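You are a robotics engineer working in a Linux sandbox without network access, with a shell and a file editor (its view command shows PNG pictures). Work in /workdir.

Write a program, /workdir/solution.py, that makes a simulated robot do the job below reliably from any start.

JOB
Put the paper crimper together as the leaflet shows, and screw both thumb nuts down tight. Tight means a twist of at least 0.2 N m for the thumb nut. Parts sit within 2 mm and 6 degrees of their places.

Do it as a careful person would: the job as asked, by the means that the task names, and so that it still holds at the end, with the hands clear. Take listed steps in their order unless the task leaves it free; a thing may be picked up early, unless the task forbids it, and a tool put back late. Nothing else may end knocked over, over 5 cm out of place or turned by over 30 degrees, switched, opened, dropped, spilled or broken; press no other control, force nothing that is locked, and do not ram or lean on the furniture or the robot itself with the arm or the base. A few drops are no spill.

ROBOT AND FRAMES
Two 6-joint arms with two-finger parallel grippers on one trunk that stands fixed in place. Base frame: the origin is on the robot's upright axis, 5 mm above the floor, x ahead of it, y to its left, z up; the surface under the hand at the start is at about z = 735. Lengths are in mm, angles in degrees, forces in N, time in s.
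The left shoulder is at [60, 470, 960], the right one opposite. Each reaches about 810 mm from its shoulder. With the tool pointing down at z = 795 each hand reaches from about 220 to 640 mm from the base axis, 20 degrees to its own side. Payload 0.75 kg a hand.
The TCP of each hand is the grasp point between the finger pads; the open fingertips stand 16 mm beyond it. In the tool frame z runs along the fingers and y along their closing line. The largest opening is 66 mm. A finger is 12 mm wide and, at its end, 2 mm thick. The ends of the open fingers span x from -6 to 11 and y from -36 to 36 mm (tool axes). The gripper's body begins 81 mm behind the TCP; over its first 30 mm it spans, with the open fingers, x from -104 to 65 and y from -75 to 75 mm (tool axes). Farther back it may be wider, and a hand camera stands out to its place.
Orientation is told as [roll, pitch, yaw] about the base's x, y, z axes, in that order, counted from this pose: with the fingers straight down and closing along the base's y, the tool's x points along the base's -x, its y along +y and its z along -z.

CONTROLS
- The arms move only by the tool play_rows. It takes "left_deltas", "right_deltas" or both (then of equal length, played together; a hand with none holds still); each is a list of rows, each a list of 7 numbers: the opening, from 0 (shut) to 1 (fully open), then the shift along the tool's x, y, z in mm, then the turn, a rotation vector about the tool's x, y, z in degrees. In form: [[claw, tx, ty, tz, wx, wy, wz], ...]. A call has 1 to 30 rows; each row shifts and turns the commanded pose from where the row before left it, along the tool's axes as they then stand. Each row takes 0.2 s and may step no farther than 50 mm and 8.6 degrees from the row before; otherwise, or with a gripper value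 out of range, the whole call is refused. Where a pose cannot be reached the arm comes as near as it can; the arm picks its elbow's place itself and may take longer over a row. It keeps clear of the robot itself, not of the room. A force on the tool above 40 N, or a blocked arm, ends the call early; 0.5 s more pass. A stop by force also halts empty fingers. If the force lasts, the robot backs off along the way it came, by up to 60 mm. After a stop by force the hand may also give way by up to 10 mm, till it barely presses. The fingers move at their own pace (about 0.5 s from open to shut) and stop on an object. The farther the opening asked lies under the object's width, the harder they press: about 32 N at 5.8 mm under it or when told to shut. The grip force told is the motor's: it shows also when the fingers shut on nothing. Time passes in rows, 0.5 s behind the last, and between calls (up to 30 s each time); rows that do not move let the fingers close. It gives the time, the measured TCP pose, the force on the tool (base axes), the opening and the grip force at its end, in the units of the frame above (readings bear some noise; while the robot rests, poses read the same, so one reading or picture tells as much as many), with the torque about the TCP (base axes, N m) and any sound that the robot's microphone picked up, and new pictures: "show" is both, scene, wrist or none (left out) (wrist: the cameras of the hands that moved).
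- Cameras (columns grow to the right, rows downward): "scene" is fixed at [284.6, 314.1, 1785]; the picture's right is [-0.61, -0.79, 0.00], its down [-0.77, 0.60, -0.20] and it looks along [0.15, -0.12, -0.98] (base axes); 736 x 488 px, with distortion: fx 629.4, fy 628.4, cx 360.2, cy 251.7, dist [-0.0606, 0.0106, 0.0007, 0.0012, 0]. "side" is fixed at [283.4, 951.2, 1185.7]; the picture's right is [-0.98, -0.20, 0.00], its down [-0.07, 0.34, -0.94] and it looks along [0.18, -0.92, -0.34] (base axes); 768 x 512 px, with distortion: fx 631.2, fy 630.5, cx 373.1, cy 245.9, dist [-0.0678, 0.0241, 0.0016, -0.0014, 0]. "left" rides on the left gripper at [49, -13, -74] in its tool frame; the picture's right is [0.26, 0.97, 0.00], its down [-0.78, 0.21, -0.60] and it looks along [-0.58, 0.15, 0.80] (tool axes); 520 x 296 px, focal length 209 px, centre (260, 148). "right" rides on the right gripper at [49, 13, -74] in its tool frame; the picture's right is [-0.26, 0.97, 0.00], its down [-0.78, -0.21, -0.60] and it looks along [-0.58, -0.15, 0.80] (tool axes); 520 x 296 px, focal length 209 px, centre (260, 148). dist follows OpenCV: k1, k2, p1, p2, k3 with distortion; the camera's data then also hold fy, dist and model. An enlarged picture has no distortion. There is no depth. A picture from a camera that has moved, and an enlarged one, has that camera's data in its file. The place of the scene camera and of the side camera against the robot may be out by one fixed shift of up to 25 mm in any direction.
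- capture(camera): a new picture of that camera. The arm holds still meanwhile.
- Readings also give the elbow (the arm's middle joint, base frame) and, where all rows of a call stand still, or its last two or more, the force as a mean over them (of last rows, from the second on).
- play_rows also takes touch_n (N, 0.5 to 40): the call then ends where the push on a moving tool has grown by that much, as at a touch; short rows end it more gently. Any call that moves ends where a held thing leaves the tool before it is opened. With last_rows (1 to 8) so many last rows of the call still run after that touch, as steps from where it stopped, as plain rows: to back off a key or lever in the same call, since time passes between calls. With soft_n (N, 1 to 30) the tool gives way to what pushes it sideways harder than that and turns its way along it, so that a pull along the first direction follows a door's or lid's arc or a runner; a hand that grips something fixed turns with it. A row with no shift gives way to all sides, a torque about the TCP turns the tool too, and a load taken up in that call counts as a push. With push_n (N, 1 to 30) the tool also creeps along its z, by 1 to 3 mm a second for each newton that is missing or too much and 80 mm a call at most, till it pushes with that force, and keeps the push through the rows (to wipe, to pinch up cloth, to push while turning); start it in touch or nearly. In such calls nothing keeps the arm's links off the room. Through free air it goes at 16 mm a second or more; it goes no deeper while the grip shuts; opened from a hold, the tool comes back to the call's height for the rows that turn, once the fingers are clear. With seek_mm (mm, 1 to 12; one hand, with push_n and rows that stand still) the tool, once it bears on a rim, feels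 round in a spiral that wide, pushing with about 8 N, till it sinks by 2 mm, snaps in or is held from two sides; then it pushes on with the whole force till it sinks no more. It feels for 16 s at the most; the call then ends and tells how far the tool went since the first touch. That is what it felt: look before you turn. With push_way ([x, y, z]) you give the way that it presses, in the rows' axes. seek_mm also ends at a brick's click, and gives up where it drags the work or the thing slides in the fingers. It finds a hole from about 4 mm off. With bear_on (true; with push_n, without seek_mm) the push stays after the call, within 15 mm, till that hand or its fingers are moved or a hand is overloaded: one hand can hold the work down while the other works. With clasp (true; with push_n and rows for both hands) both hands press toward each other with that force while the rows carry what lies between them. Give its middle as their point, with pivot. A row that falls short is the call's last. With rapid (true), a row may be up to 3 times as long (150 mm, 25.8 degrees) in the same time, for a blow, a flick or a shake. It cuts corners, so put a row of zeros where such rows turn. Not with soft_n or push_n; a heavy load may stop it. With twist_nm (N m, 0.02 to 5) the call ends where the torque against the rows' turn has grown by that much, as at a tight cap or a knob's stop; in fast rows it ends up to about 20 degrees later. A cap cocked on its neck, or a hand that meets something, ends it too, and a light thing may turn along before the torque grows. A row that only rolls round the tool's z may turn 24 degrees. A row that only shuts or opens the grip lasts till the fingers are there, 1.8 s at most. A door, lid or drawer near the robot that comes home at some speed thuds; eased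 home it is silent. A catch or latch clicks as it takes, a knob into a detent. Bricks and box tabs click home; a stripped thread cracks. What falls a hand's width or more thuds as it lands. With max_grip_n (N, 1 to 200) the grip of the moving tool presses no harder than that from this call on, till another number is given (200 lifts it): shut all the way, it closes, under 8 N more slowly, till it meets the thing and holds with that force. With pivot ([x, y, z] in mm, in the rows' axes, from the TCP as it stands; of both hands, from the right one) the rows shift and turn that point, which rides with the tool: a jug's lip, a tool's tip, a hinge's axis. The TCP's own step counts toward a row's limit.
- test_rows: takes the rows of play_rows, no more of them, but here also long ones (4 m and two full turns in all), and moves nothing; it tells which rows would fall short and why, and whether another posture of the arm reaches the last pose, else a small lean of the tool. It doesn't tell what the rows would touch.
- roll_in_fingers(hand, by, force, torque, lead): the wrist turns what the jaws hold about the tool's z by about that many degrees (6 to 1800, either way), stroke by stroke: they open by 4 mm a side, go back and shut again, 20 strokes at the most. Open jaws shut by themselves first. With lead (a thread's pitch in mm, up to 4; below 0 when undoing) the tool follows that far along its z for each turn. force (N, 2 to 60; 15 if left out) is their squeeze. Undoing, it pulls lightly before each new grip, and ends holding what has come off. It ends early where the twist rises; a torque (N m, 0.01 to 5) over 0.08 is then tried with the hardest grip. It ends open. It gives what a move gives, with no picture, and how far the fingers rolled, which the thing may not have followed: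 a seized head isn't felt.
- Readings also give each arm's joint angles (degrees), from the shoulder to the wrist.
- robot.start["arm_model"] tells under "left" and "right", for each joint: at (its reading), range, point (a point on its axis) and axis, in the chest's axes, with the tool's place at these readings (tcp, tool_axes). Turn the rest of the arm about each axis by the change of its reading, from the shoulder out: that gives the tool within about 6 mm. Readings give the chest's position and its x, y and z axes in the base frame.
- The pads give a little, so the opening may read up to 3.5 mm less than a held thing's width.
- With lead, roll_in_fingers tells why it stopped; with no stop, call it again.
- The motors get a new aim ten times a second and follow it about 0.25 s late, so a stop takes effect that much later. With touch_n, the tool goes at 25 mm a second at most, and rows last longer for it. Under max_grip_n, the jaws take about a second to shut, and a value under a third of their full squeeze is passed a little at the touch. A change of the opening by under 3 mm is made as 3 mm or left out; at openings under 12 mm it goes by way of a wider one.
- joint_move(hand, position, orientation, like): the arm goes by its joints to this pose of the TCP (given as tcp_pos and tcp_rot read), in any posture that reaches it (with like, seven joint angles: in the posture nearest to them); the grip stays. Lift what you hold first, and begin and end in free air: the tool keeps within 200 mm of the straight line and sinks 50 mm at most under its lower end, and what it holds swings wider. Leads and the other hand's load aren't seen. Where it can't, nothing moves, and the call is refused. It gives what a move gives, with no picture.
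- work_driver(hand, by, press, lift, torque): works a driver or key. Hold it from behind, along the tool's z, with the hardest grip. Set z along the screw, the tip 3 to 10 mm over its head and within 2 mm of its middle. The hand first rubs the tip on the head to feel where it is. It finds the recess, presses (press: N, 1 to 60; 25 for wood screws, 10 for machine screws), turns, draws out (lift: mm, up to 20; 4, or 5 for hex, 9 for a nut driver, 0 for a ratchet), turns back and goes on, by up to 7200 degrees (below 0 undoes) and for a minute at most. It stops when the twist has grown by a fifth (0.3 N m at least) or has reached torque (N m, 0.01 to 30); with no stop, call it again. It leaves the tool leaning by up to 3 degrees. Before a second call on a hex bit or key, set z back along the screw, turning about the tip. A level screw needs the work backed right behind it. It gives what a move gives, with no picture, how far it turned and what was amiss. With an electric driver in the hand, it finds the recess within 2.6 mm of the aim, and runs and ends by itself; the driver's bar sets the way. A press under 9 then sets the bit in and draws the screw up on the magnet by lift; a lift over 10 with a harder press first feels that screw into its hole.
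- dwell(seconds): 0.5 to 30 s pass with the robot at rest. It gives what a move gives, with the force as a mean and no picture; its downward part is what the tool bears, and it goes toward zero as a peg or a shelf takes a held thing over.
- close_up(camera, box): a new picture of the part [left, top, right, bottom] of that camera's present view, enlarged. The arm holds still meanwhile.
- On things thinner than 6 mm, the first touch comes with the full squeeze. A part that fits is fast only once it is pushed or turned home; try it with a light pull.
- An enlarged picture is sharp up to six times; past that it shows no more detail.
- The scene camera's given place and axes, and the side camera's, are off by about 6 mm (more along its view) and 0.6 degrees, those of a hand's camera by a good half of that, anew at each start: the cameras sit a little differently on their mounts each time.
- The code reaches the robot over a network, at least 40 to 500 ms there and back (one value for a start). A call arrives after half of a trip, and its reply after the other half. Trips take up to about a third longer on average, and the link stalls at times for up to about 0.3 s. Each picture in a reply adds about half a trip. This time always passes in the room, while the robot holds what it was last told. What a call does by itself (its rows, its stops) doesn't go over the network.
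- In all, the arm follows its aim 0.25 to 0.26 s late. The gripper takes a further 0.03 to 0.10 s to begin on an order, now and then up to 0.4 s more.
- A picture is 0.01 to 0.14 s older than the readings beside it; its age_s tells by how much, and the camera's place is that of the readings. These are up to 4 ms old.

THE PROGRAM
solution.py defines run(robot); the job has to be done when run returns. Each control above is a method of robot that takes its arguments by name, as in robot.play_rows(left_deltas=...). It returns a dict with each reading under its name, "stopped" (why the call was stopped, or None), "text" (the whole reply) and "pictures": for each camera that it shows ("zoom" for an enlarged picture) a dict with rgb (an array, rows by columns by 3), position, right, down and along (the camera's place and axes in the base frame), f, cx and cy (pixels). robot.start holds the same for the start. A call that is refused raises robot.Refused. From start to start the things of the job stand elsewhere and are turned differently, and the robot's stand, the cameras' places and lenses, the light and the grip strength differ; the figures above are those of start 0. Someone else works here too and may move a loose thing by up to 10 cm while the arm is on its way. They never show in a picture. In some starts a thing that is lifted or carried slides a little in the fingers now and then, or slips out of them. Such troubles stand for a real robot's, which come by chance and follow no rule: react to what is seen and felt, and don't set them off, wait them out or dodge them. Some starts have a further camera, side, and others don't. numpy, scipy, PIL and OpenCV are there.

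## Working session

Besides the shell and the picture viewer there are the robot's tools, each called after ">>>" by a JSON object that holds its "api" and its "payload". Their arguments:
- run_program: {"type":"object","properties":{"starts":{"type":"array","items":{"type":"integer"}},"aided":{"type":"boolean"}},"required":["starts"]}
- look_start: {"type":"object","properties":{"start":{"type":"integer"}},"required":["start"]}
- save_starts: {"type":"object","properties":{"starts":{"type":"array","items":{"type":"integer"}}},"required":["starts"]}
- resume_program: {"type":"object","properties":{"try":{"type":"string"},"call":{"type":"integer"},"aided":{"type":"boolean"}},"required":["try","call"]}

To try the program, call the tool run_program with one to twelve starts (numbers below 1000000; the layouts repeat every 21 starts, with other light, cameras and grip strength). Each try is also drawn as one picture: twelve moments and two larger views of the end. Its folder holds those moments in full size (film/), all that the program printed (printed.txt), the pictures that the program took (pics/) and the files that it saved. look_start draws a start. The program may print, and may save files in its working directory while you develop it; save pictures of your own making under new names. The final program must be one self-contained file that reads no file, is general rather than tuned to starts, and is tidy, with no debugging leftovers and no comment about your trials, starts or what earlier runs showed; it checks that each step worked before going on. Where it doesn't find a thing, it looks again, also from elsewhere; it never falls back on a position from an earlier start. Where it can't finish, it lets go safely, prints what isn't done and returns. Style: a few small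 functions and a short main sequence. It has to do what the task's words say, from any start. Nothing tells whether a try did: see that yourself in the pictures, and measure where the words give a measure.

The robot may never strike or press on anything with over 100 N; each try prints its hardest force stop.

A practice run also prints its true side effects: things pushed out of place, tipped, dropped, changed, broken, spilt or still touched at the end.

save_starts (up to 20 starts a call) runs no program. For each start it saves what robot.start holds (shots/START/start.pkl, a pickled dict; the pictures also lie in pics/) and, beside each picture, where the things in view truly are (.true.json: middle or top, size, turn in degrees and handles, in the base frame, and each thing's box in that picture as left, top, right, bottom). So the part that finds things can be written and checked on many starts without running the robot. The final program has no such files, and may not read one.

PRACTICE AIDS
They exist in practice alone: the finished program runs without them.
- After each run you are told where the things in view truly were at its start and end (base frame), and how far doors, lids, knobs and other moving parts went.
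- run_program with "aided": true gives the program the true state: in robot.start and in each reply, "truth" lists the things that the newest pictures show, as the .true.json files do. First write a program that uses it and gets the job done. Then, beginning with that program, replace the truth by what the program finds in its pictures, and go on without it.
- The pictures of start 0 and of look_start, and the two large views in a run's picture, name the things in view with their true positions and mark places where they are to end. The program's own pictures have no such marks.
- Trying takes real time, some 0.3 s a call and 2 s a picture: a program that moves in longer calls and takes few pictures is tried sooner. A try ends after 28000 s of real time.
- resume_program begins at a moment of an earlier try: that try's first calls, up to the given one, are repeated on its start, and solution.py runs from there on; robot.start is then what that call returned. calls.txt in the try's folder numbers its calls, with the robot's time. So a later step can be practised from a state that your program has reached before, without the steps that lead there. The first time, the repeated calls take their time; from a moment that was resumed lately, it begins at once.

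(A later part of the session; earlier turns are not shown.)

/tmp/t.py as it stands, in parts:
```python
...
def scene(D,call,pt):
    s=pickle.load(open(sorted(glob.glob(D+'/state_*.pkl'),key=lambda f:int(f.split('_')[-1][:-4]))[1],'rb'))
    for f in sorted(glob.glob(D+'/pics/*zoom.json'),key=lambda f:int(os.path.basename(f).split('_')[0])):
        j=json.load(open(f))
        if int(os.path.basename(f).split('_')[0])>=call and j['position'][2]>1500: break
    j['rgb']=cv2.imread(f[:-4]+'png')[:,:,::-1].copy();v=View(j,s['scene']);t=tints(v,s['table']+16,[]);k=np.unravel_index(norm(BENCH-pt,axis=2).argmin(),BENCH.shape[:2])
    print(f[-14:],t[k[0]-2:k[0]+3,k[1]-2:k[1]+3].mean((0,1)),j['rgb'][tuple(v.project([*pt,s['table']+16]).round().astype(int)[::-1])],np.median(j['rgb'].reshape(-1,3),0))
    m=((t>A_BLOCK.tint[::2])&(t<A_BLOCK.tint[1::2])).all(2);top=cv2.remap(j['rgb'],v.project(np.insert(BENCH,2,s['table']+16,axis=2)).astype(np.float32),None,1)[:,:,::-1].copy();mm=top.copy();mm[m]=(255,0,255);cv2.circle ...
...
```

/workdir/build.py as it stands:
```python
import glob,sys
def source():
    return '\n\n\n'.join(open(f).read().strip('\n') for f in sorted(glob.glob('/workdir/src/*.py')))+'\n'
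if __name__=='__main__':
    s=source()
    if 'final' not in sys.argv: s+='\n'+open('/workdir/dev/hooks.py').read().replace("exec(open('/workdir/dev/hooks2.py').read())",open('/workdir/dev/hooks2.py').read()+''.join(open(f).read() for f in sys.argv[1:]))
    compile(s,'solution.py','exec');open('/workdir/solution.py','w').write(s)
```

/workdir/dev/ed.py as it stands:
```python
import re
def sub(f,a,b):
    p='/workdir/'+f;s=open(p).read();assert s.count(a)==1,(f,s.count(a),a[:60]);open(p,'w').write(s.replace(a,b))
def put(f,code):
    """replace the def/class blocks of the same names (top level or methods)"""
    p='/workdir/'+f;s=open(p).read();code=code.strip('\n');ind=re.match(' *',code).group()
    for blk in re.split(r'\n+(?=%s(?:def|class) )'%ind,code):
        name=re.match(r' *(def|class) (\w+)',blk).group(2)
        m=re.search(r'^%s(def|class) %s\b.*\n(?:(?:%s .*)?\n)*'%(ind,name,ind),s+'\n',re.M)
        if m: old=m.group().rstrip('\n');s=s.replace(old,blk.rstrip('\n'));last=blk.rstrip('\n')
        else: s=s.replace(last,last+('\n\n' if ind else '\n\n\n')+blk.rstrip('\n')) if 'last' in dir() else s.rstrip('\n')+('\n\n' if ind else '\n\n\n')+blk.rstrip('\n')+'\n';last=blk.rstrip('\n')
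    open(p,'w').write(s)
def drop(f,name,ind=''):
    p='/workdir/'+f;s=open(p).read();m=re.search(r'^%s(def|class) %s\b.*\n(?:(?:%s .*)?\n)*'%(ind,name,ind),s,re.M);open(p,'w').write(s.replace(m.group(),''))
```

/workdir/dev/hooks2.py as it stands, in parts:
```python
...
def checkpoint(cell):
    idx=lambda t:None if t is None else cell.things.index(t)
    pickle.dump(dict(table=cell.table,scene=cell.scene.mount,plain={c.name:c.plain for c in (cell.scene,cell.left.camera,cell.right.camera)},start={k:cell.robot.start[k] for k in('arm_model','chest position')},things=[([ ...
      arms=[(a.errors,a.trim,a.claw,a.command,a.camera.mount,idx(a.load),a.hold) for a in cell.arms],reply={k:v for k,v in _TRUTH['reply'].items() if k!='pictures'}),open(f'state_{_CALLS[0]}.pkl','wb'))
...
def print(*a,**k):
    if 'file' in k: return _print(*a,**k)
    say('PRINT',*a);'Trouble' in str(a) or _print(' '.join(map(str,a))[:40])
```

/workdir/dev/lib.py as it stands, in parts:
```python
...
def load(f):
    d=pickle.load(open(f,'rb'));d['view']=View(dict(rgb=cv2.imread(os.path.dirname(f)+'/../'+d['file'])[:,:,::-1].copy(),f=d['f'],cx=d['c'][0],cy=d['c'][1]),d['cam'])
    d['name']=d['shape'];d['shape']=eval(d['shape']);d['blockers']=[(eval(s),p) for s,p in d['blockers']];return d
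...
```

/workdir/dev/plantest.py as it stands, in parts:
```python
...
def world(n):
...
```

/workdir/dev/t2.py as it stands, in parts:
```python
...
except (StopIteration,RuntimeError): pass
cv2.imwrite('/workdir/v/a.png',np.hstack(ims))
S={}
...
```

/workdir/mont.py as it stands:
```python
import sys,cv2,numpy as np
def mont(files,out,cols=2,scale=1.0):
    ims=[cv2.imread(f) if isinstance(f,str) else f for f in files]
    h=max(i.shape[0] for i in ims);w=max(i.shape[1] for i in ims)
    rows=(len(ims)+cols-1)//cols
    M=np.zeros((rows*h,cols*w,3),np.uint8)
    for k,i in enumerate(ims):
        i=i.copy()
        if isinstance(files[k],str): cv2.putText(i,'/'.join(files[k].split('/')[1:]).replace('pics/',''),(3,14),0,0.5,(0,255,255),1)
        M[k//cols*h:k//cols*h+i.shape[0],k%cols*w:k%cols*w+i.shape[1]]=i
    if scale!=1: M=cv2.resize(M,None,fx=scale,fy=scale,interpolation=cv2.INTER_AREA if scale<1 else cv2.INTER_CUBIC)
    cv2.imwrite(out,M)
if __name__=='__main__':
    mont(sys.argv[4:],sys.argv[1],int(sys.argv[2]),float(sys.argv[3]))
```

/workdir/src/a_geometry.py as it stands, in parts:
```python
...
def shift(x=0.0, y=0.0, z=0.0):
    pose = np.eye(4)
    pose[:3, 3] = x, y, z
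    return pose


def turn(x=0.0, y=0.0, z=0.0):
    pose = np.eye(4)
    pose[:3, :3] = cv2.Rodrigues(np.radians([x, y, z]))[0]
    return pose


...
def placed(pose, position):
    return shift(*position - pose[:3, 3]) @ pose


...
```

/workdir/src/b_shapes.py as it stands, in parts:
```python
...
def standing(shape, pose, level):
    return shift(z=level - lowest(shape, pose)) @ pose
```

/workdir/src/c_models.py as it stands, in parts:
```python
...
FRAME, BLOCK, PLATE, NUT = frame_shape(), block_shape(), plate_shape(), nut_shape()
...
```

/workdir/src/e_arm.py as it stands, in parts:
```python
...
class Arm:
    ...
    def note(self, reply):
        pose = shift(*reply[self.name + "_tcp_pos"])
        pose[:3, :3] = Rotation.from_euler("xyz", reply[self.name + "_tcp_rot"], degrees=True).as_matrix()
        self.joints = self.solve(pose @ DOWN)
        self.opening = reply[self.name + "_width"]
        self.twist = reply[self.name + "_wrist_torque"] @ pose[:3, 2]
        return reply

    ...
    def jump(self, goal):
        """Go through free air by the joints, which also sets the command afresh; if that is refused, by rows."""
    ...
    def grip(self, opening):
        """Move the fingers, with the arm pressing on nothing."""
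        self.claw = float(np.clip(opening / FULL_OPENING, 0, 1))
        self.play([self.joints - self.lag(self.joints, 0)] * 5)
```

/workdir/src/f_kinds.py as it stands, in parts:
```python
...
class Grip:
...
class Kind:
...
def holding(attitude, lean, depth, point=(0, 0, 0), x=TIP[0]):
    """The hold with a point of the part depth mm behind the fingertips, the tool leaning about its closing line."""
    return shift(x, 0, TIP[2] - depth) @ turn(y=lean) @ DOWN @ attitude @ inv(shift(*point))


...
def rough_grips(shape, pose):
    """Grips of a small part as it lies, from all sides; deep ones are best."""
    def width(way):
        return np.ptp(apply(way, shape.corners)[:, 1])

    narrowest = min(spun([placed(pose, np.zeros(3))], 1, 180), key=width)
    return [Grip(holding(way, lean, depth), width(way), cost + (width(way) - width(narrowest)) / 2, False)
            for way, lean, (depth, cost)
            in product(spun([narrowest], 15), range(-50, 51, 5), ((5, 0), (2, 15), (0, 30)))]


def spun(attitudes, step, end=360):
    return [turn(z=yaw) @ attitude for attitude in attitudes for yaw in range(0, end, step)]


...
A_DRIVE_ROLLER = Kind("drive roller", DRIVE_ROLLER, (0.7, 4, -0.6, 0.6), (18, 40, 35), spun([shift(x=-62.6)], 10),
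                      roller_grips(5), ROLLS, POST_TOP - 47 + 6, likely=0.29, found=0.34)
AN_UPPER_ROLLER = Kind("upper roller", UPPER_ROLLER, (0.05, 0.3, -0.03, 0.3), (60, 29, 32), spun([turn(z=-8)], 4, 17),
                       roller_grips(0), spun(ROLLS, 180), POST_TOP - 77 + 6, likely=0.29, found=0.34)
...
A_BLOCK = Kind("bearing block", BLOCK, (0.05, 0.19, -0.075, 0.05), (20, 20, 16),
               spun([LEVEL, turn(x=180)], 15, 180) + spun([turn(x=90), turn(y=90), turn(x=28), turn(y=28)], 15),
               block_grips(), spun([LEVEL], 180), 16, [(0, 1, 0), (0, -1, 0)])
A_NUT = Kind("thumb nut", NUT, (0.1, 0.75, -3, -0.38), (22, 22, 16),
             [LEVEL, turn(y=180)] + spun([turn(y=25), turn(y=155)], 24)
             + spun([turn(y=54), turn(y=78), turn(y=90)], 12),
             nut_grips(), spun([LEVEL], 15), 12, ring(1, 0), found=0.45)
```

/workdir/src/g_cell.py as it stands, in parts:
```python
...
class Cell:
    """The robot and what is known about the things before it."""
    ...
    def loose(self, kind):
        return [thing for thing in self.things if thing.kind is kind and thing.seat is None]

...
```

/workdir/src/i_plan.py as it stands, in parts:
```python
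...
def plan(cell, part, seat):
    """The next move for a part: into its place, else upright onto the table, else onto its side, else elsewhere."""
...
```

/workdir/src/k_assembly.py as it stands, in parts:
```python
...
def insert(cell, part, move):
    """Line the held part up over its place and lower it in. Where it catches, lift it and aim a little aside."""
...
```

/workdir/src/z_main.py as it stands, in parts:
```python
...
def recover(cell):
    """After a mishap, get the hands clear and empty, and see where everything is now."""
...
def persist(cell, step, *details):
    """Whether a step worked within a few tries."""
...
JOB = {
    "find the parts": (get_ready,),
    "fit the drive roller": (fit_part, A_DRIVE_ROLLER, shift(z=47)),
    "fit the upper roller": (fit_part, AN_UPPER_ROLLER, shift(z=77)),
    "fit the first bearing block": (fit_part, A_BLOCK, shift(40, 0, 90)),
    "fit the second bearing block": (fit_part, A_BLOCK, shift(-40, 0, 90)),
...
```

>>> {"api": "run_program", "payload": {"starts": [413,415,416,417,418,420,421,430,435,436,440,451]}}

```text
start 413: the program ran to its end; ended at 1945 s after 1134 calls; force stops 0; side effects: none; picture: runs/072_start413/film.png
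truly, at the start (base frame, mm): crimper frame middle [546.0, 178.0, 804.0], turned -75.0 degrees; drive roller middle [598.0, -55.0, 777.0], turned 101.0 degrees; upper roller middle [532.0, -55.0, 777.0], turned -86.0 degrees; bearing block middle [643.0, 69.0, 753.0], turned 100.0 degrees; bearing block middle [477.0, -226.0, 761.0], turned -168.0 degrees; top plate middle [466.0, -72.0, 769.0], turned -80.0 degrees; thumb nut middle [418.0, 208.0, 753.0], turned -148.0 degrees; thumb nut middle [643.0, -236.0, 761.0], turned -169.0 degrees; crimper parts board middle [549.0, -124.0, 764.0], turned -80.0 degrees; crimper leaflet middle [775.0, 183.0, 878.0], turned -79.0 degrees
truly, at the end (base frame, mm): crimper frame middle [514.0, 262.0, 804.0], turned -78.0 degrees; drive roller middle [516.0, 251.0, 792.0], turned -168.0 degrees; upper roller middle [514.0, 262.0, 821.0], turned -168.0 degrees; bearing block middle [522.0, 223.0, 834.0], turned 102.0 degrees; bearing block middle [505.0, 301.0, 834.0], turned 102.0 degrees; top plate middle [514.0, 262.0, 847.0], turned -78.0 degrees; thumb nut middle [540.0, 226.0, 859.0], turned -77.0 degrees; thumb nut middle [487.0, 297.0, 859.0], turned -77.0 degrees
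Trouble: the bearing block is not where it was expected
Trouble: the right arm stopped: stopped in row 6 (right hand): the held thing left the tool; the commanded pose is now the measured one
A thumb nut is down, with 0.37 N m at the wrist.
A thumb nut is down, with 0.37 N m at the wrist.
The crimper is assembled and both thumb nuts are tight.

start 415: the program ran to its end; ended at 1761 s after 1026 calls; force stops 0; side effects: none; picture: runs/072_start415/film.png
truly, at the start (base frame, mm): crimper frame middle [530.0, 115.0, 802.0], turned -86.0 degrees; drive roller middle [618.0, -70.0, 775.0], turned 84.0 degrees; upper roller middle [553.0, -58.0, 775.0], turned -92.0 degrees; bearing block middle [637.0, -307.0, 751.0], turned 136.0 degrees; bearing block middle [302.0, -144.0, 751.0], turned 150.0 degrees; top plate middle [485.0, -60.0, 767.0], turned -92.0 degrees; thumb nut middle [282.0, 45.0, 751.0], turned 28.0 degrees; thumb nut middle [453.0, -267.0, 754.0], turned 8.0 degrees; crimper parts board middle [556.0, -128.0, 763.0], turned -92.0 degrees
truly, at the end (base frame, mm): crimper frame middle [479.0, 193.0, 802.0], turned -88.0 degrees; drive roller middle [479.0, 183.0, 790.0], turned -178.0 degrees; upper roller middle [479.0, 193.0, 820.0], turned -178.0 degrees; bearing block middle [478.0, 233.0, 833.0], turned -88.0 degrees; bearing block middle [480.0, 153.0, 833.0], turned -88.0 degrees; top plate middle [479.0, 193.0, 845.0], turned -88.0 degrees; thumb nut middle [499.0, 154.0, 857.0], turned 45.0 degrees; thumb nut middle [459.0, 232.0, 857.0], turned 169.0 degrees
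A thumb nut is down, with 0.38 N m at the wrist.
A thumb nut is down, with 0.36 N m at the wrist.
The crimper is assembled and both thumb nuts are tight.

start 416: the program ran to its end; ended at 1916 s after 1030 calls; force stops 2, the hardest at 40 N; side effects: none; picture: runs/072_start416/film.png
truly, at the start (base frame, mm): crimper frame middle [520.0, 250.0, 805.0], turned -79.0 degrees; drive roller middle [622.0, 32.0, 778.0], turned 83.0 degrees; upper roller middle [558.0, 47.0, 778.0], turned -97.0 degrees; bearing block middle [649.0, -178.0, 756.0], turned 70.0 degrees; bearing block middle [381.0, 47.0, 754.0], turned -100.0 degrees; top plate middle [490.0, 47.0, 770.0], turned -94.0 degrees; thumb nut middle [535.0, -248.0, 754.0], turned 58.0 degrees; thumb nut middle [477.0, -245.0, 754.0], turned -51.0 degrees; crimper parts board middle [558.0, -23.0, 766.0], turned -94.0 degrees
truly, at the end (base frame, mm): crimper frame middle [520.0, 249.0, 805.0], turned -79.0 degrees; drive roller middle [522.0, 240.0, 793.0], turned -169.0 degrees; upper roller middle [520.0, 250.0, 822.0], turned -169.0 degrees; bearing block middle [513.0, 289.0, 835.0], turned 101.0 degrees; bearing block middle [528.0, 211.0, 835.0], turned -79.0 degrees; top plate middle [520.0, 250.0, 848.0], turned -79.0 degrees; thumb nut middle [546.0, 214.0, 860.0], turned 111.0 degrees; thumb nut middle [494.0, 285.0, 860.0], turned -9.0 degrees
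Trouble: the left arm stopped: stopped in row 4 (left hand): the force on the tool passed its limit at 40 N (the readings are from after the stop); the commanded pose is now the measured one
Trouble: the left arm stopped: stopped in row 4 (left hand): the force on the tool passed its limit at 40 N (the readings are from after the stop); the commanded pose is now the measured one
Trouble: the bearing block is not where it was expected
A thumb nut is down, with 0.40 N m at the wrist.
A thumb nut is down, with 0.40 N m at the wrist.
The crimper is assembled and both thumb nuts are tight.

start 417: the program ran to its end; ended at 1959 s after 1103 calls; force stops 0; side effects: none; picture: runs/072_start417/film.png
truly, at the start (base frame, mm): crimper frame middle [546.0, 234.0, 791.0], turned -77.0 degrees; drive roller middle [600.0, 42.0, 764.0], turned 98.0 degrees; upper roller middle [535.0, 40.0, 764.0], turned -73.0 degrees; bearing block middle [445.0, -292.0, 741.0], turned 81.0 degrees; bearing block middle [515.0, -136.0, 749.0], turned -119.0 degrees; top plate middle [469.0, 22.0, 756.0], turned -79.0 degrees; thumb nut middle [401.0, -144.0, 740.0], turned -67.0 degrees; thumb nut middle [614.0, -227.0, 740.0], turned -160.0 degrees; crimper parts board middle [553.0, -28.0, 752.0], turned -79.0 degrees
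truly, at the end (base frame, mm): crimper frame middle [516.0, 270.0, 791.0], turned -80.0 degrees; drive roller middle [518.0, 259.0, 779.0], turned -170.0 degrees; upper roller middle [516.0, 270.0, 809.0], turned -170.0 degrees; bearing block middle [510.0, 309.0, 822.0], turned -80.0 degrees; bearing block middle [523.0, 231.0, 822.0], turned 100.0 degrees; top plate middle [516.0, 270.0, 834.0], turned -80.0 degrees; thumb nut middle [542.0, 233.0, 846.0], turned -29.0 degrees; thumb nut middle [491.0, 306.0, 846.0], turned -71.0 degrees
Trouble: the bearing block is not where it was expected
A thumb nut is down, with 0.30 N m at the wrist.
A thumb nut is down, with 0.29 N m at the wrist.
The crimper is assembled and both thumb nuts are tight.

start 418: the program ran to its end; ended at 1431 s after 841 calls; force stops 0; side effects: none; picture: runs/072_start418/film.png
truly, at the start (base frame, mm): crimper frame middle [489.0, 323.0, 799.0], turned -101.0 degrees; drive roller middle [584.0, 88.0, 772.0], turned 88.0 degrees; upper roller middle [519.0, 96.0, 772.0], turned -84.0 degrees; bearing block middle [642.0, 164.0, 749.0], turned 120.0 degrees; bearing block middle [301.0, 107.0, 748.0], turned -166.0 degrees; top plate middle [451.0, 88.0, 764.0], turned -87.0 degrees; thumb nut middle [486.0, -12.0, 756.0], turned 160.0 degrees; thumb nut middle [283.0, 56.0, 748.0], turned 166.0 degrees; crimper parts board middle [527.0, 26.0, 759.0], turned -87.0 degrees
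truly, at the end (base frame, mm): crimper frame middle [489.0, 323.0, 799.0], turned -101.0 degrees; drive roller middle [487.0, 313.0, 787.0], turned 169.0 degrees; upper roller middle [489.0, 322.0, 816.0], turned 169.0 degrees; bearing block middle [481.0, 283.0, 829.0], turned 79.0 degrees; bearing block middle [497.0, 362.0, 829.0], turned -101.0 degrees; top plate middle [489.0, 324.0, 842.0], turned -101.0 degrees; thumb nut middle [500.0, 280.0, 854.0], turned 147.0 degrees; thumb nut middle [478.0, 366.0, 854.0], turned -52.0 degrees
A thumb nut is down, with 0.38 N m at the wrist.
Trouble: the left arm stopped: stopped in row 7 (left hand): the held thing left the tool; the commanded pose is now the measured one
A thumb nut is down, with 0.36 N m at the wrist.
The crimper is assembled and both thumb nuts are tight.

start 420: the program ran to its end; ended at 1597 s after 920 calls; force stops 0; side effects: none; picture: runs/072_start420/film.png
truly, at the start (base frame, mm): crimper frame middle [562.0, 289.0, 808.0], turned -94.0 degrees; drive roller middle [565.0, 66.0, 781.0], turned 87.0 degrees; upper roller middle [500.0, 76.0, 781.0], turned -84.0 degrees; bearing block middle [497.0, -111.0, 765.0], turned -7.0 degrees; bearing block middle [472.0, -68.0, 765.0], turned -72.0 degrees; top plate middle [432.0, 70.0, 773.0], turned -90.0 degrees; thumb nut middle [315.0, 104.0, 757.0], turned -107.0 degrees; thumb nut middle [344.0, -187.0, 757.0], turned -148.0 degrees; crimper parts board middle [506.0, 6.0, 769.0], turned -90.0 degrees
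truly, at the end (base frame, mm): crimper frame middle [551.0, 310.0, 808.0], turned -93.0 degrees; drive roller middle [550.0, 301.0, 796.0], turned 177.0 degrees; upper roller middle [551.0, 311.0, 826.0], turned 177.0 degrees; bearing block middle [552.0, 350.0, 839.0], turned 87.0 degrees; bearing block middle [549.0, 271.0, 839.0], turned 87.0 degrees; top plate middle [550.0, 311.0, 851.0], turned -93.0 degrees; thumb nut middle [568.0, 270.0, 863.0], turned -95.0 degrees; thumb nut middle [533.0, 351.0, 863.0], turned -98.0 degrees
A thumb nut is down, with 0.40 N m at the wrist.
A thumb nut is down, with 0.36 N m at the wrist.
The crimper is assembled and both thumb nuts are tight.

start 421: the program ran to its end; ended at 2233 s after 1119 calls; force stops 0; side effects: none; picture: runs/072_start421/film.png
truly, at the start (base frame, mm): crimper frame middle [566.0, 90.0, 792.0], turned -76.0 degrees; drive roller middle [569.0, -154.0, 765.0], turned 86.0 degrees; upper roller middle [504.0, -142.0, 765.0], turned -93.0 degrees; bearing block middle [363.0, -290.0, 741.0], turned -177.0 degrees; bearing block middle [491.0, -258.0, 749.0], turned 39.0 degrees; top plate middle [436.0, -146.0, 757.0], turned -91.0 degrees; thumb nut middle [499.0, -324.0, 749.0], turned 5.0 degrees; thumb nut middle [341.0, -163.0, 741.0], turned 40.0 degrees; crimper parts board middle [508.0, -212.0, 752.0], turned -91.0 degrees
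truly, at the end (base frame, mm): crimper frame middle [486.0, 220.0, 792.0], turned -79.0 degrees; drive roller middle [487.0, 210.0, 780.0], turned -169.0 degrees; upper roller middle [486.0, 220.0, 809.0], turned -170.0 degrees; bearing block middle [478.0, 258.0, 822.0], turned -79.0 degrees; bearing block middle [493.0, 181.0, 822.0], turned -79.0 degrees; top plate middle [486.0, 219.0, 835.0], turned -80.0 degrees; thumb nut middle [460.0, 255.0, 847.0], turned 97.0 degrees; thumb nut middle [512.0, 184.0, 847.0], turned 61.0 degrees; crimper parts board middle [508.0, -199.0, 752.0], turned -91.0 degrees
A thumb nut is down, with 0.34 N m at the wrist.
A thumb nut is down, with 0.38 N m at the wrist.
The crimper is assembled and both thumb nuts are tight.

start 430: the program ran to its end; ended at 1406 s after 900 calls; force stops 0; side effects: none; picture: runs/072_start430/film.png
truly, at the start (base frame, mm): crimper frame middle [574.0, -343.0, 805.0], turned -145.0 degrees; drive roller middle [485.0, -514.0, 778.0], turned 44.0 degrees; upper roller middle [445.0, -462.0, 778.0], turned -129.0 degrees; bearing block middle [347.0, -634.0, 762.0], turned -156.0 degrees; bearing block middle [274.0, -286.0, 754.0], turned 21.0 degrees; top plate middle [392.0, -419.0, 770.0], turned -133.0 degrees; thumb nut middle [218.0, -632.0, 754.0], turned 135.0 degrees; thumb nut middle [198.0, -585.0, 754.0], turned -65.0 degrees; crimper parts board middle [401.0, -516.0, 766.0], turned -133.0 degrees
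truly, at the end (base frame, mm): crimper frame middle [574.0, -343.0, 805.0], turned -145.0 degrees; drive roller middle [565.0, -350.0, 793.0], turned -54.0 degrees; upper roller middle [574.0, -343.0, 822.0], turned 125.0 degrees; bearing block middle [606.0, -320.0, 836.0], turned 35.0 degrees; bearing block middle [542.0, -366.0, 836.0], turned -145.0 degrees; top plate middle [574.0, -344.0, 848.0], turned -145.0 degrees; thumb nut middle [596.0, -305.0, 860.0], turned -53.0 degrees; thumb nut middle [552.0, -382.0, 860.0], turned -122.0 degrees
Trouble: the bearing block is not where it was expected
A thumb nut is down, with 0.40 N m at the wrist.
A thumb nut is down, with 0.42 N m at the wrist.
The crimper is assembled and both thumb nuts are tight.

start 435: the program ran to its end; ended at 1946 s after 1017 calls; force stops 0; side effects: none; picture: runs/072_start435/film.png
truly, at the start (base frame, mm): crimper frame middle [532.0, 183.0, 795.0], turned -108.0 degrees; drive roller middle [608.0, -34.0, 768.0], turned 104.0 degrees; upper roller middle [542.0, -35.0, 768.0], turned -101.0 degrees; bearing block middle [391.0, 11.0, 745.0], turned -114.0 degrees; bearing block middle [311.0, 9.0, 745.0], turned 61.0 degrees; top plate middle [476.0, -51.0, 760.0], turned -80.0 degrees; thumb nut middle [677.0, -196.0, 752.0], turned -47.0 degrees; thumb nut middle [602.0, -215.0, 752.0], turned 93.0 degrees; crimper parts board middle [559.0, -103.0, 756.0], turned -80.0 degrees
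truly, at the end (base frame, mm): crimper frame middle [529.0, 250.0, 795.0], turned -108.0 degrees; drive roller middle [526.0, 240.0, 783.0], turned 162.0 degrees; upper roller middle [530.0, 249.0, 813.0], turned 162.0 degrees; bearing block middle [517.0, 211.0, 826.0], turned -108.0 degrees; bearing block middle [542.0, 287.0, 826.0], turned 72.0 degrees; top plate middle [529.0, 250.0, 838.0], turned -108.0 degrees; thumb nut middle [535.0, 206.0, 850.0], turned -5.0 degrees; thumb nut middle [524.0, 294.0, 850.0], turned -172.0 degrees
A thumb nut is down, with 0.35 N m at the wrist.
A thumb nut is down, with 0.36 N m at the wrist.
The crimper is assembled and both thumb nuts are tight.

start 436: the program ran to its end; ended at 1931 s after 1046 calls; force stops 0; side effects: none; picture: runs/072_start436/film.png
truly, at the start (base frame, mm): crimper frame middle [526.0, 16.0, 794.0], turned -86.0 degrees; drive roller middle [614.0, -170.0, 767.0], turned 84.0 degrees; upper roller middle [550.0, -158.0, 767.0], turned -92.0 degrees; bearing block middle [634.0, -407.0, 743.0], turned 136.0 degrees; bearing block middle [299.0, -244.0, 743.0], turned 150.0 degrees; top plate middle [482.0, -160.0, 759.0], turned -92.0 degrees; thumb nut middle [279.0, -55.0, 743.0], turned 28.0 degrees; thumb nut middle [449.0, -367.0, 746.0], turned 8.0 degrees; crimper parts board middle [552.0, -228.0, 754.0], turned -92.0 degrees
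truly, at the end (base frame, mm): crimper frame middle [445.0, 162.0, 794.0], turned -88.0 degrees; drive roller middle [445.0, 152.0, 782.0], turned -178.0 degrees; upper roller middle [446.0, 163.0, 811.0], turned -178.0 degrees; bearing block middle [444.0, 202.0, 824.0], turned -88.0 degrees; bearing block middle [447.0, 122.0, 824.0], turned -88.0 degrees; top plate middle [445.0, 163.0, 837.0], turned -88.0 degrees; thumb nut middle [466.0, 123.0, 849.0], turned -9.0 degrees; thumb nut middle [425.0, 201.0, 849.0], turned 166.0 degrees; crimper parts board middle [549.0, -212.0, 754.0], turned -91.0 degrees
Trouble: the bearing block is not where it was expected
A thumb nut is down, with 0.36 N m at the wrist.
A thumb nut is down, with 0.38 N m at the wrist.
The crimper is assembled and both thumb nuts are tight.

start 440: the program ran to its end; ended at 1350 s after 901 calls; force stops 0; side effects: crimp block0 is still touched; picture: runs/072_start440/film.png
truly, at the start (base frame, mm): crimper frame middle [606.0, 113.0, 805.0], turned -59.0 degrees; drive roller middle [681.0, -113.0, 778.0], turned 95.0 degrees; upper roller middle [615.0, -111.0, 778.0], turned -84.0 degrees; bearing block middle [519.0, -254.0, 755.0], turned -85.0 degrees; bearing block middle [318.0, -147.0, 754.0], turned -91.0 degrees; top plate middle [549.0, -125.0, 770.0], turned -82.0 degrees; thumb nut middle [434.0, -139.0, 754.0], turned 179.0 degrees; thumb nut middle [592.0, -366.0, 754.0], turned -19.0 degrees
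truly, at the end (base frame, mm): crimper frame middle [494.0, 224.0, 805.0], turned -61.0 degrees; drive roller middle [499.0, 216.0, 793.0], turned -151.0 degrees; upper roller middle [494.0, 224.0, 822.0], turned -151.0 degrees; bearing block middle [299.0, 487.0, 946.0], turned 3.0 degrees; bearing block middle [513.0, 189.0, 835.0], turned 119.0 degrees; top plate middle [465.0, 9.0, 770.0], turned -79.0 degrees; thumb nut middle [434.0, -139.0, 754.0], turned 179.0 degrees; thumb nut middle [592.0, -366.0, 754.0], turned -19.0 degrees
Trouble: the bearing block is not where it was expected
Trouble: the bearing block is not where it was expected
Trouble: the bearing block is not where it was expected
Trouble: the bearing block is not where it was expected
Trouble: the bearing block is not where it was expected
Trouble: the bearing block is not where it was expected
Trouble: the bearing block is not where it was expected
Trouble: no hand can take the bearing block
Not done: fit the second bearing block, fit the top plate, screw the first thumb nut down, screw the second thumb nut down, put the parts board back

start 451: the program ran to its end; ended at 1621 s after 908 calls; force stops 0; side effects: none; picture: runs/072_start451/film.png
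truly, at the start (base frame, mm): crimper frame middle [574.0, -343.0, 809.0], turned -145.0 degrees; drive roller middle [485.0, -514.0, 782.0], turned 44.0 degrees; upper roller middle [445.0, -462.0, 782.0], turned -129.0 degrees; bearing block middle [347.0, -634.0, 766.0], turned -156.0 degrees; bearing block middle [274.0, -286.0, 758.0], turned 21.0 degrees; top plate middle [392.0, -419.0, 774.0], turned -133.0 degrees; thumb nut middle [218.0, -632.0, 758.0], turned 135.0 degrees; thumb nut middle [198.0, -585.0, 758.0], turned -65.0 degrees; crimper parts board middle [401.0, -516.0, 769.0], turned -133.0 degrees
truly, at the end (base frame, mm): crimper frame middle [574.0, -343.0, 809.0], turned -145.0 degrees; drive roller middle [565.0, -350.0, 797.0], turned -54.0 degrees; upper roller middle [573.0, -343.0, 826.0], turned -55.0 degrees; bearing block middle [607.0, -320.0, 839.0], turned -145.0 degrees; bearing block middle [541.0, -367.0, 839.0], turned -145.0 degrees; top plate middle [573.0, -343.0, 852.0], turned -145.0 degrees; thumb nut middle [596.0, -305.0, 864.0], turned -84.0 degrees; thumb nut middle [552.0, -382.0, 864.0], turned -90.0 degrees
A thumb nut is down, with 0.40 N m at the wrist.
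A thumb nut is down, with 0.39 N m at the wrist.
The crimper is assembled and both thumb nuts are tight.
```

View /workdir/runs/072_start440/film.png

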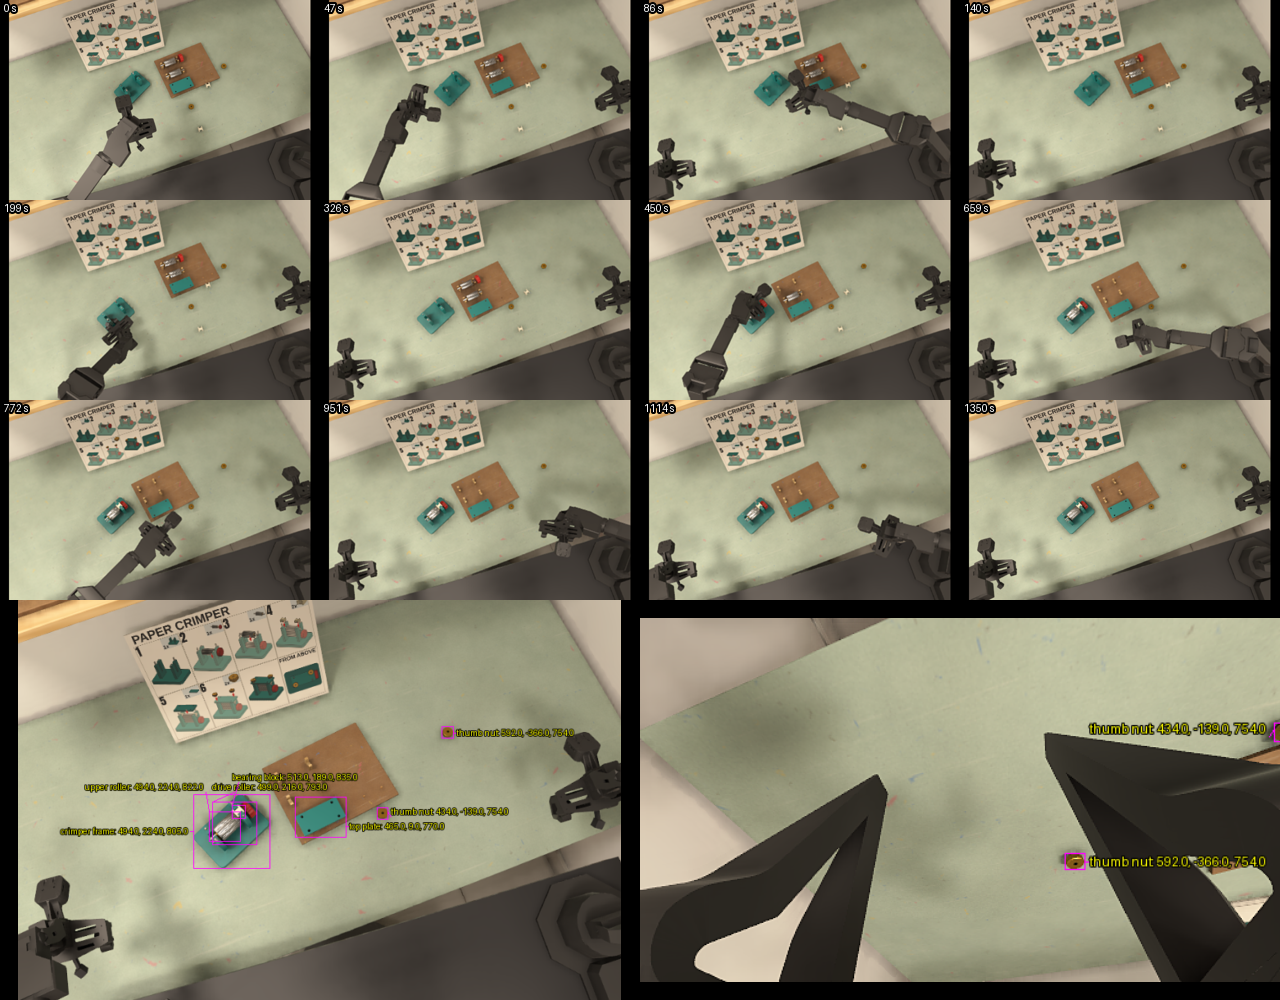

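```bash
cd /workdir; cat > dev/pics.py <<'E'
# usage: python dev/pics.py RUN t0 t1 -> list hand pictures ; python dev/pics.py RUN n,n,n -> montage
import json,glob,cv2,numpy as np,re,sys
sys.path.insert(0,'/workdir')
from mont import mont
r='/workdir/runs/'+sys.argv[1]
T={int(l.split()[0]):float(l.split()[1]) for l in open(f'{r}/calls.txt') if l.split()[0].isdigit()}
P={int(re.findall(r'(\d+)_zoom',f)[0]):json.load(open(f)) for f in glob.glob(f'{r}/pics/*_zoom.json')}
if ',' in sys.argv[2]:
    ims=[]
    for n in map(int,sys.argv[2].split(',')):
        a=cv2.resize(cv2.imread(f'{r}/pics/{n:03d}_zoom.png'),(390,230));cv2.putText(a,f'{n} {np.round(P[n]["position"]).astype(int)}',(4,14),0,.45,(0,255,255));ims.append(a)
    mont(ims,'/workdir/v/a.png',4)
else:
    o=[]
    for n in sorted(P):
        if int(sys.argv[2])<=n<=int(sys.argv[3]):
            p=P[n]['position']
            if p[2]<1400: o.append(f'{n}({p[0]:.0f},{p[1]:.0f},{p[2]:.0f})')
            elif not o or o[-1]!='|S|': o.append('|S|')
    print(*o)
E
python dev/pics.py 072_start440 400 1200
```

```text
406(281,-85,870) 416(245,21,909) 420(281,22,877) 423(282,18,858) 429(282,16,886) 433(465,148,958) 435(464,148,948) 436(464,148,948) 439(464,147,929) 441(464,147,920) 445(460,144,941) 451(405,-252,903) 455(437,-240,885) 458(438,-240,864) 467(282,-85,870) 476(246,22,908) 480(283,23,877) |S| 507(281,107,907) 512(224,18,888) 515(223,19,870) 522(323,79,869) 530(262,104,907) |S| 557(389,257,1010) 558(389,257,1010) 561(188,265,1038) 562(188,265,1038) 563(188,265,1038) 564(188,265,1038) 565(188,265,1038) 566(188,265,1038) 567(188,265,1038) 568(188,265,1038) 569(188,265,1038) 570(188,265,1038) 575(202,-116,1033) 576(202,-116,1033) 577(202,-116,1033) 578(202,-116,1033) 579(202,-116,1033) 580(202,-116,1033) 581(202,-116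,1033) 582(202,-116,1033) 583(202,-116,1033) 587(296,-34,886) |S| 614(389,257,1011) 615(389,257,1011) 618(187,265,1037) 619(187,265,1037) 620(187,265,1037) 621(187,265,1037) 622(187,265,1037) 623(187,265,1037) 624(187,265,1037) 625(187,265,1037) 626(187,265,1037) 627(187,265,1037) 631(201,-116,1033) 632(201,-116,1033) 633(201,-116,1033) 634(201,-116,1033) 635(201,-116,1033) 636(201,-116,1033) 638(201,-116,1033) 639(201,-116,1033) 643(159,381,1038) 644(159,381,1038) 645(159,381,1038) 646(159,381,1038) 647(159,381,1038) 648(159,381,1038) 649(159,381,1038) 650(159,381,1038) 651(159,381,1038) 652(159,381,1038) 656(180,-262,1032) 657(180,-262,1032) 658(180,-262,1032) 659(180,-262,1032) 660(180,-262,1032) 661(180,-262,1032) 662(180,-262,1032) 663(180,-262,1032) 664(180,-262,1032) 665(180,-262,1032) 669(287,-262,881) |S| 695(389,257,1011) 696(389,257,1011) 699(188,265,1038) 700(188,265,1038) 701(188,265,1038) 702(188,265,1038) 703(188,265,1038) 704(188,265,1038) 705(188,265,1038) 706(188,265,1038) 707(188,265,1038) 708(188,265,1038) 713(201,-116,1034) 714(201,-116,1034) 715(201,-116,1034) 716(201,-116,1034) 717(201,-116,1034) 718(201,-116,1034) 719(201,-116,1034) 720(201,-116,1034) 724(290,8,876) |S| 750(388,257,1009) 751(388,257,1009) 755(187,266,1038) 756(187,266,1038) 757(187,266,1038) 758(187,266,1038) 759(187,266,1038) 760(187,266,1038) 761(187,266,1038) 762(187,266,1038) 763(187,266,1038) 764(187,266,1038) 768(201,-116,1034) 769(201,-116,1034) 770(201,-116,1034) 771(201,-116,1034) 772(201,-116,1034) 773(201,-116,1034) 774(201,-116,1034) 775(201,-116,1034) 779(160,380,1038) 780(160,380,1038) 781(160,380,1038) 782(160,380,1038) 783(160,380,1038) 784(160,380,1038) 785(160,380,1038) 786(160,380,1038) 787(160,380,1038) 788(160,380,1038) 793(179,-260,1032) 794(179,-260,1032) 795(179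,-260,1032) 796(179,-260,1032) 797(179,-260,1032) 798(179,-260,1032) 799(179,-260,1032) 800(179,-260,1032) 801(179,-260,1032) 802(179,-260,1032) 805(276,-210,907) |S| 831(389,256,1009) 832(389,256,1009) 835(188,266,1038) 836(188,266,1038) 837(188,266,1038) 838(188,266,1038) 839(188,266,1038) 841(188,266,1038) 842(188,266,1038) 843(188,266,1038) 844(188,266,1038) 845(188,266,1038) 849(202,-116,1033) 850(202,-116,1033) 851(202,-116,1033) 852(202,-116,1033) 853(202,-116,1033) 854(202,-116,1033) 855(202,-116,1033) 856(202,-116,1033) 857(202,-116,1033) 861(160,380,1038) 862(160,380,1038) 863(160,380,1038) 864(160,380,1038) 865(160,380,1038) 866(160,380,1038) 867(160,380,1038) 868(160,380,1038) 869(160,380,1038) 870(160,380,1038) 874(180,-262,1032) 875(180,-262,1032) 876(180,-262,1032) 877(180,-262,1032) 878(180,-262,1032) 879(180,-262,1032) 880(180,-262,1032) 881(180,-262,1032) 883(180,-262,1032) 884(180,-262,1032) 887(292,-245,881) |S| 913(390,256,1012) 914(390,256,1012) 917(188,265,1038) 918(188,265,1038) 919(188,265,1038) 920(188,265,1038) 921(188,265,1038) 922(188,265,1038) 923(188,265,1038) 924(188,265,1038) 925(188,265,1038) 926(188,265,1038) 930(202,-116,1034) 931(202,-116,1034) 932(202,-116,1034) 934(202,-116,1034) 935(202,-116,1034) 936(202,-116,1034) 937(202,-116,1034) 941(288,2,876) |S|
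```

```bash
cd /workdir; python dev/pics.py 072_start440 458,467,476,480,507,512,515,522,530,557,561,587; sed -n '478,490p;514,536p' runs/072_start440/calls.txt | tr '\n' ';'
```

```text
478 766.9 s play_rows;479 767.1 s close_up;480 771.6 s play_rows;481 773.8 s joint_move;482 774.0 s close_up;483 774.5 s close_up;484 774.9 s close_up;485 775.2 s close_up;486 775.9 s close_up;487 776.7 s close_up;488 777.9 s close_up;489 778.5 s close_up;490 778.8 s close_up;514 806.1 s close_up;515 808.2 s close_up;516 809.9 s close_up;517 811.5 s close_up;518 813.0 s close_up;519 816.7 s joint_move;520 818.8 s joint_move;521 820.5 s play_rows;522 820.6 s close_up;523 820.9 s close_up;524 822.6 s close_up;525 824.4 s close_up;526 825.8 s close_up;527 827.4 s close_up;528 828.9 s close_up;529 830.4 s close_up;530 832.0 s close_up;531 835.5 s joint_move;532 838.0 s joint_move;533 840.6 s play_rows;534 840.7 s close_up;535 845.5 s play_rows;536 848.0 s joint_move;
```

View /workdir/v/a.png

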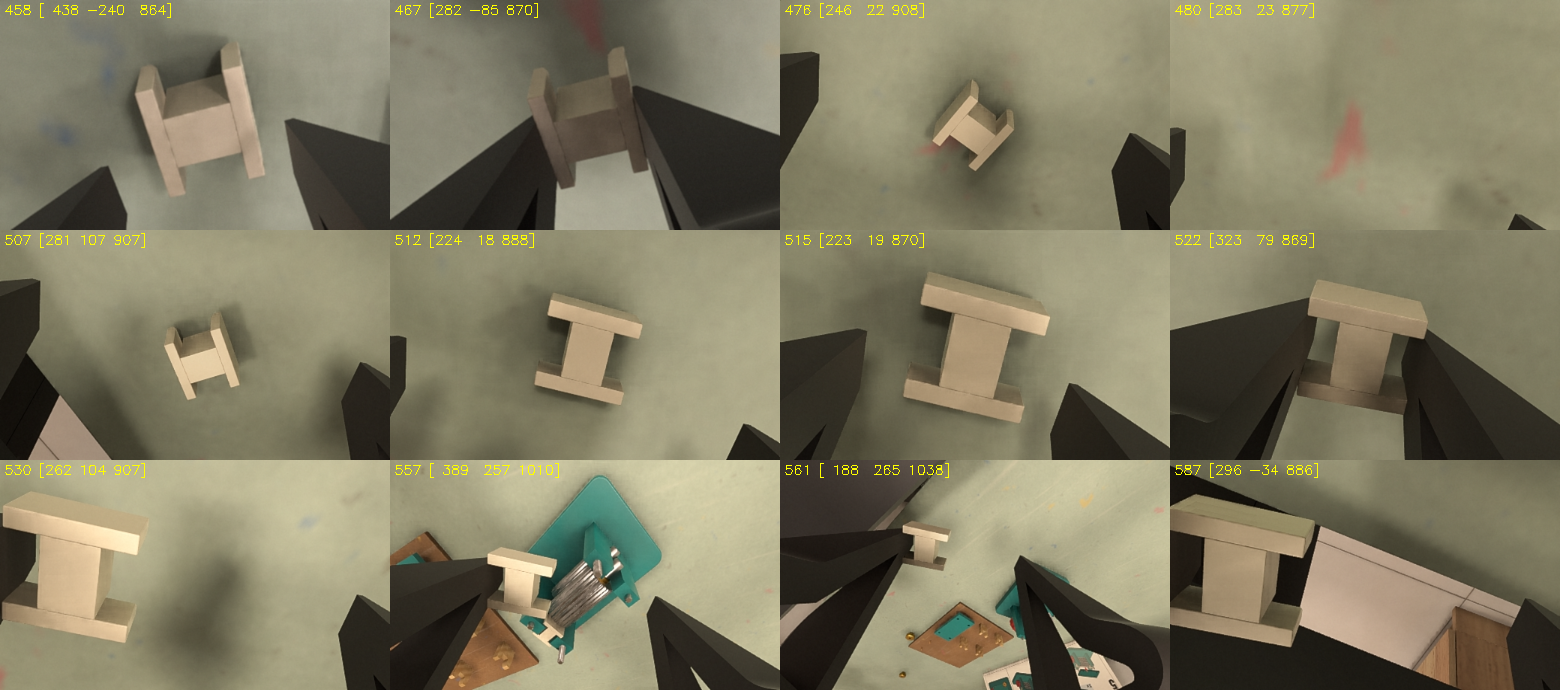

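```bash
cd /workdir; python - <<'E'
import sys;sys.path.insert(0,'dev')
from ed import sub
sub('src/f_kinds.py','''    narrowest = min(spun([placed(pose, np.zeros(3))], 1, 180), key=width)
    return [Grip(holding(way, lean, depth), width(way), cost + (width(way) - width(narrowest)) / 2, False)
''','''    def risk(way):
        in_groove = (shape is BLOCK) * abs(way[2, 2]) * (1 - abs(way[1, 0])) ** 3      # where a fingertip may jam
        return (width(way) - width(narrowest)) / 2 + 80 * in_groove

    narrowest = min(spun([placed(pose, np.zeros(3))], 1, 180), key=width)
    return [Grip(holding(way, lean, depth), width(way), cost + risk(way), False)
''')
E
cd dev; cat > t440.py <<'E'
import os;os.environ['OPENBLAS_NUM_THREADS']='1'
from plantest import *
from multiprocessing import Pool
def one(a):
    x,flip=a;c=world(4);b=c.loose(A_BLOCK)[0];o=''
    for n in c.loose(A_NUT)+c.loose(A_BLOCK)[1:]: n.pose=None
    for yaw in(0,20,-20,45):
        b.pose=standing(BLOCK,shift(x,30)@turn(z=yaw)@turn(x=flip),c.table)
        try: m=plan(c,b,shift(40,0,90));o+=f'  {yaw}: c{m.cost:.0f} w{m.grip.width:.0f} off-x {np.degrees(np.arccos(min(abs(m.grip.hold[1,0]),1))):.0f}{"F"*int(m.final)}'
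        except Trouble: o+=f'  {yaw}: -'
    return f'{a}{o}'
print('\n'.join(Pool(2).map(one,[(205,0),(220,0),(240,0),(255,0),(220,180),(250,180)],1)))
E
timeout 400 python t440.py; cd ..; python dev/pics.py 072_start416 150 520 | cut -c1-1800
```

```text
(205, 0)  0: c39 w29 off-x 60  20: c28 w29 off-x 45  -20: c28 w29 off-x 45  45: c46 w20 off-x 0
(220, 0)  0: c27 w29 off-x 60  20: c19 w29 off-x 45  -20: c19 w29 off-x 45  45: c22 w20 off-x 0
(240, 0)  0: c16 w29 off-x 45  20: c10 w28 off-x 30  -20: c10 w28 off-x 30  45: c16 w20 off-x 0F
(255, 0)  0: c8 w29 off-x 45  20: c11 w20 off-x 0  -20: c11 w20 off-x 0  45: c2 w20 off-x 0F
(220, 180)  0: c27 w29 off-x 60  20: c19 w29 off-x 45  -20: c19 w29 off-x 45  45: c18 w20 off-x 0
(250, 180)  0: c10 w29 off-x 45  20: c19 w20 off-x 0  -20: c19 w20 off-x 0  45: c18 w20 off-x 0
|S| 160(365,110,1024) |S| 214(498,98,912) 218(565,139,871) 222(571,134,853) |S| 267(247,185,842) 276(262,235,919) 280(272,179,885) 284(275,179,864) 288(276,179,890) 292(497,291,950) 295(496,292,940) 296(496,292,940) 304(497,292,927) 307(499,291,940) 309(498,291,941) 310(498,291,941) 316(496,293,924) 318(496,293,917) 328(498,292,898) 333(436,119,911) 337(479,112,883) 340(488,113,866) 347(495,111,894) 351(496,296,951) 353(496,296,943) 354(496,296,943) 357(495,298,926) 359(495,298,918) 366(495,298,926) 370(314,99,912) 374(322,45,883) 379(323,45,861) 384(327,42,894) 388(475,187,963) 390(476,187,953) 391(476,187,953) 394(475,187,935) 397(474,188,925) 401(472,186,943) 406(541,-213,876) 411(535,-211,828) 414(548,-204,811) 425(302,-64,878) 434(244,22,916) 440(248,-31,884) |S| 466(221,112,914) 470(234,30,888) 474(234,28,869) 482(307,97,871) 490(260,102,914) 494(343,104,885) 498(344,91,871) 509(364,109,806) 518(264,74,911)
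```

>>> {"api": "save_starts", "payload": {"starts": [440,416]}}

```text
shots/440: start.pkl, pics/000_scene.true.json, pics/000_right.true.json, pics/000_left.true.json, pics/000_side.true.json
shots/416: start.pkl, pics/000_scene.true.json, pics/000_right.true.json, pics/000_left.true.json, pics/000_side.true.json
```

```bash
cd /workdir; sed -n '219,232p' runs/072_start416/calls.txt | tr '\n' ';'; python dev/pics.py 072_start416 218,222,267,276; cat > dev/x_r3.py <<'E'

def run(robot):
    import pickle
    n=os.getcwd().split('start')[-1];now=robot.start
    class R: start=pickle.load(open(f'/workdir/shots/{n}/start.pkl','rb'))
    cell=Cell(R);cell.robot=cell.scene.robot=robot
    for a in cell.arms: a.robot=a.camera.robot=robot;a.note(now);a.command=a.joints;a.jump(a.tool)
    to_do=list(JOB)
    for kind,seat in ((A_DRIVE_ROLLER,shift(z=47)),(AN_UPPER_ROLLER,shift(z=77)),(A_BLOCK,shift(40,0,90))): cell.loose(kind)[0].seat=seat
    for k in (0,4): print(k,persist(cell,*JOB[to_do[k]]))
    recover(cell)
E
python build.py dev/x_r3.py; grep -n -A14 "^class Camera" src/d_vision.py
```

```text
219 310.8 s close_up;220 312.0 s close_up;221 313.3 s close_up;222 314.7 s close_up;223 316.1 s close_up;224 317.2 s close_up;225 318.4 s close_up;226 319.8 s close_up;227 324.6 s joint_move;228 327.8 s play_rows;229 328.1 s close_up;230 331.4 s play_rows;231 333.2 s play_rows;232 335.4 s play_rows;145:class Camera:
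146-    """A fixed camera, or one that rides on an arm."""
147-
148-    def __init__(self, robot, name, arm=None):
149-        self.robot, self.name, self.arm, self.plain = robot, name, arm, robot.start["pictures"][name]
150-        pose = shift(*self.plain["position"])
151-        axes = np.c_[self.plain["right"], self.plain["down"], self.plain["along"]]
152-        pose[:3, :3] = Rotation.from_matrix(axes).as_matrix()
153-        self.mount = inv(arm.tool) @ pose if arm else pose
154-
155-    @property
156-    def pose(self):
157-        return self.arm.tool @ self.mount if self.arm else self.mount
158-
159-    @property
```

View /workdir/v/a.png

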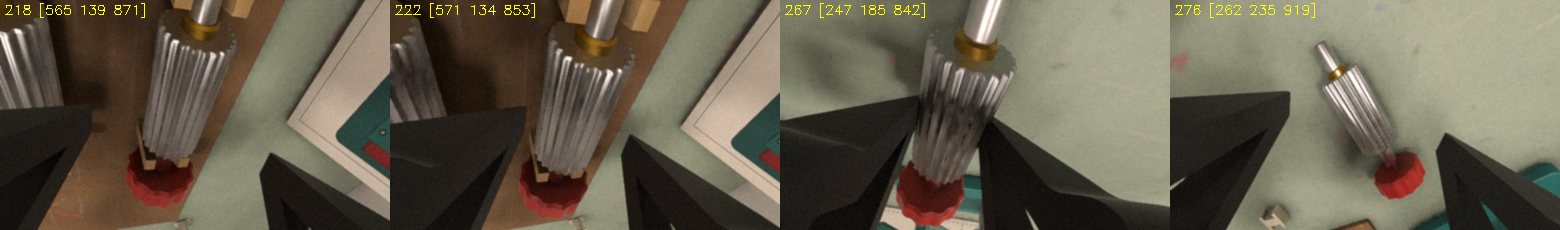

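>>> {"api": "resume_program", "payload": {"try": "072_start440", "call": 481}}

```text
start 440: the program ran to its end; ended at 2340 s after 1275 calls; force stops 0; side effects: crimp block0 is still touched; picture: runs/074_start440/film.png
truly, at the start (base frame, mm): crimper frame middle [606.0, 113.0, 805.0], turned -59.0 degrees; drive roller middle [681.0, -113.0, 778.0], turned 95.0 degrees; upper roller middle [615.0, -111.0, 778.0], turned -84.0 degrees; bearing block middle [519.0, -254.0, 755.0], turned -85.0 degrees; bearing block middle [318.0, -147.0, 754.0], turned -91.0 degrees; top plate middle [549.0, -125.0, 770.0], turned -82.0 degrees; thumb nut middle [434.0, -139.0, 754.0], turned 179.0 degrees; thumb nut middle [592.0, -366.0, 754.0], turned -19.0 degrees
truly, at the end (base frame, mm): crimper frame middle [494.0, 224.0, 805.0], turned -61.0 degrees; drive roller middle [499.0, 216.0, 793.0], turned -151.0 degrees; upper roller middle [494.0, 224.0, 822.0], turned -151.0 degrees; bearing block middle [300.0, 488.0, 947.0], turned 1.0 degrees; bearing block middle [513.0, 189.0, 835.0], turned 119.0 degrees; top plate middle [465.0, 9.0, 770.0], turned -79.0 degrees; thumb nut middle [434.0, -139.0, 754.0], turned 179.0 degrees; thumb nut middle [592.0, -366.0, 754.0], turned -19.0 degrees
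0 True
4 False
```

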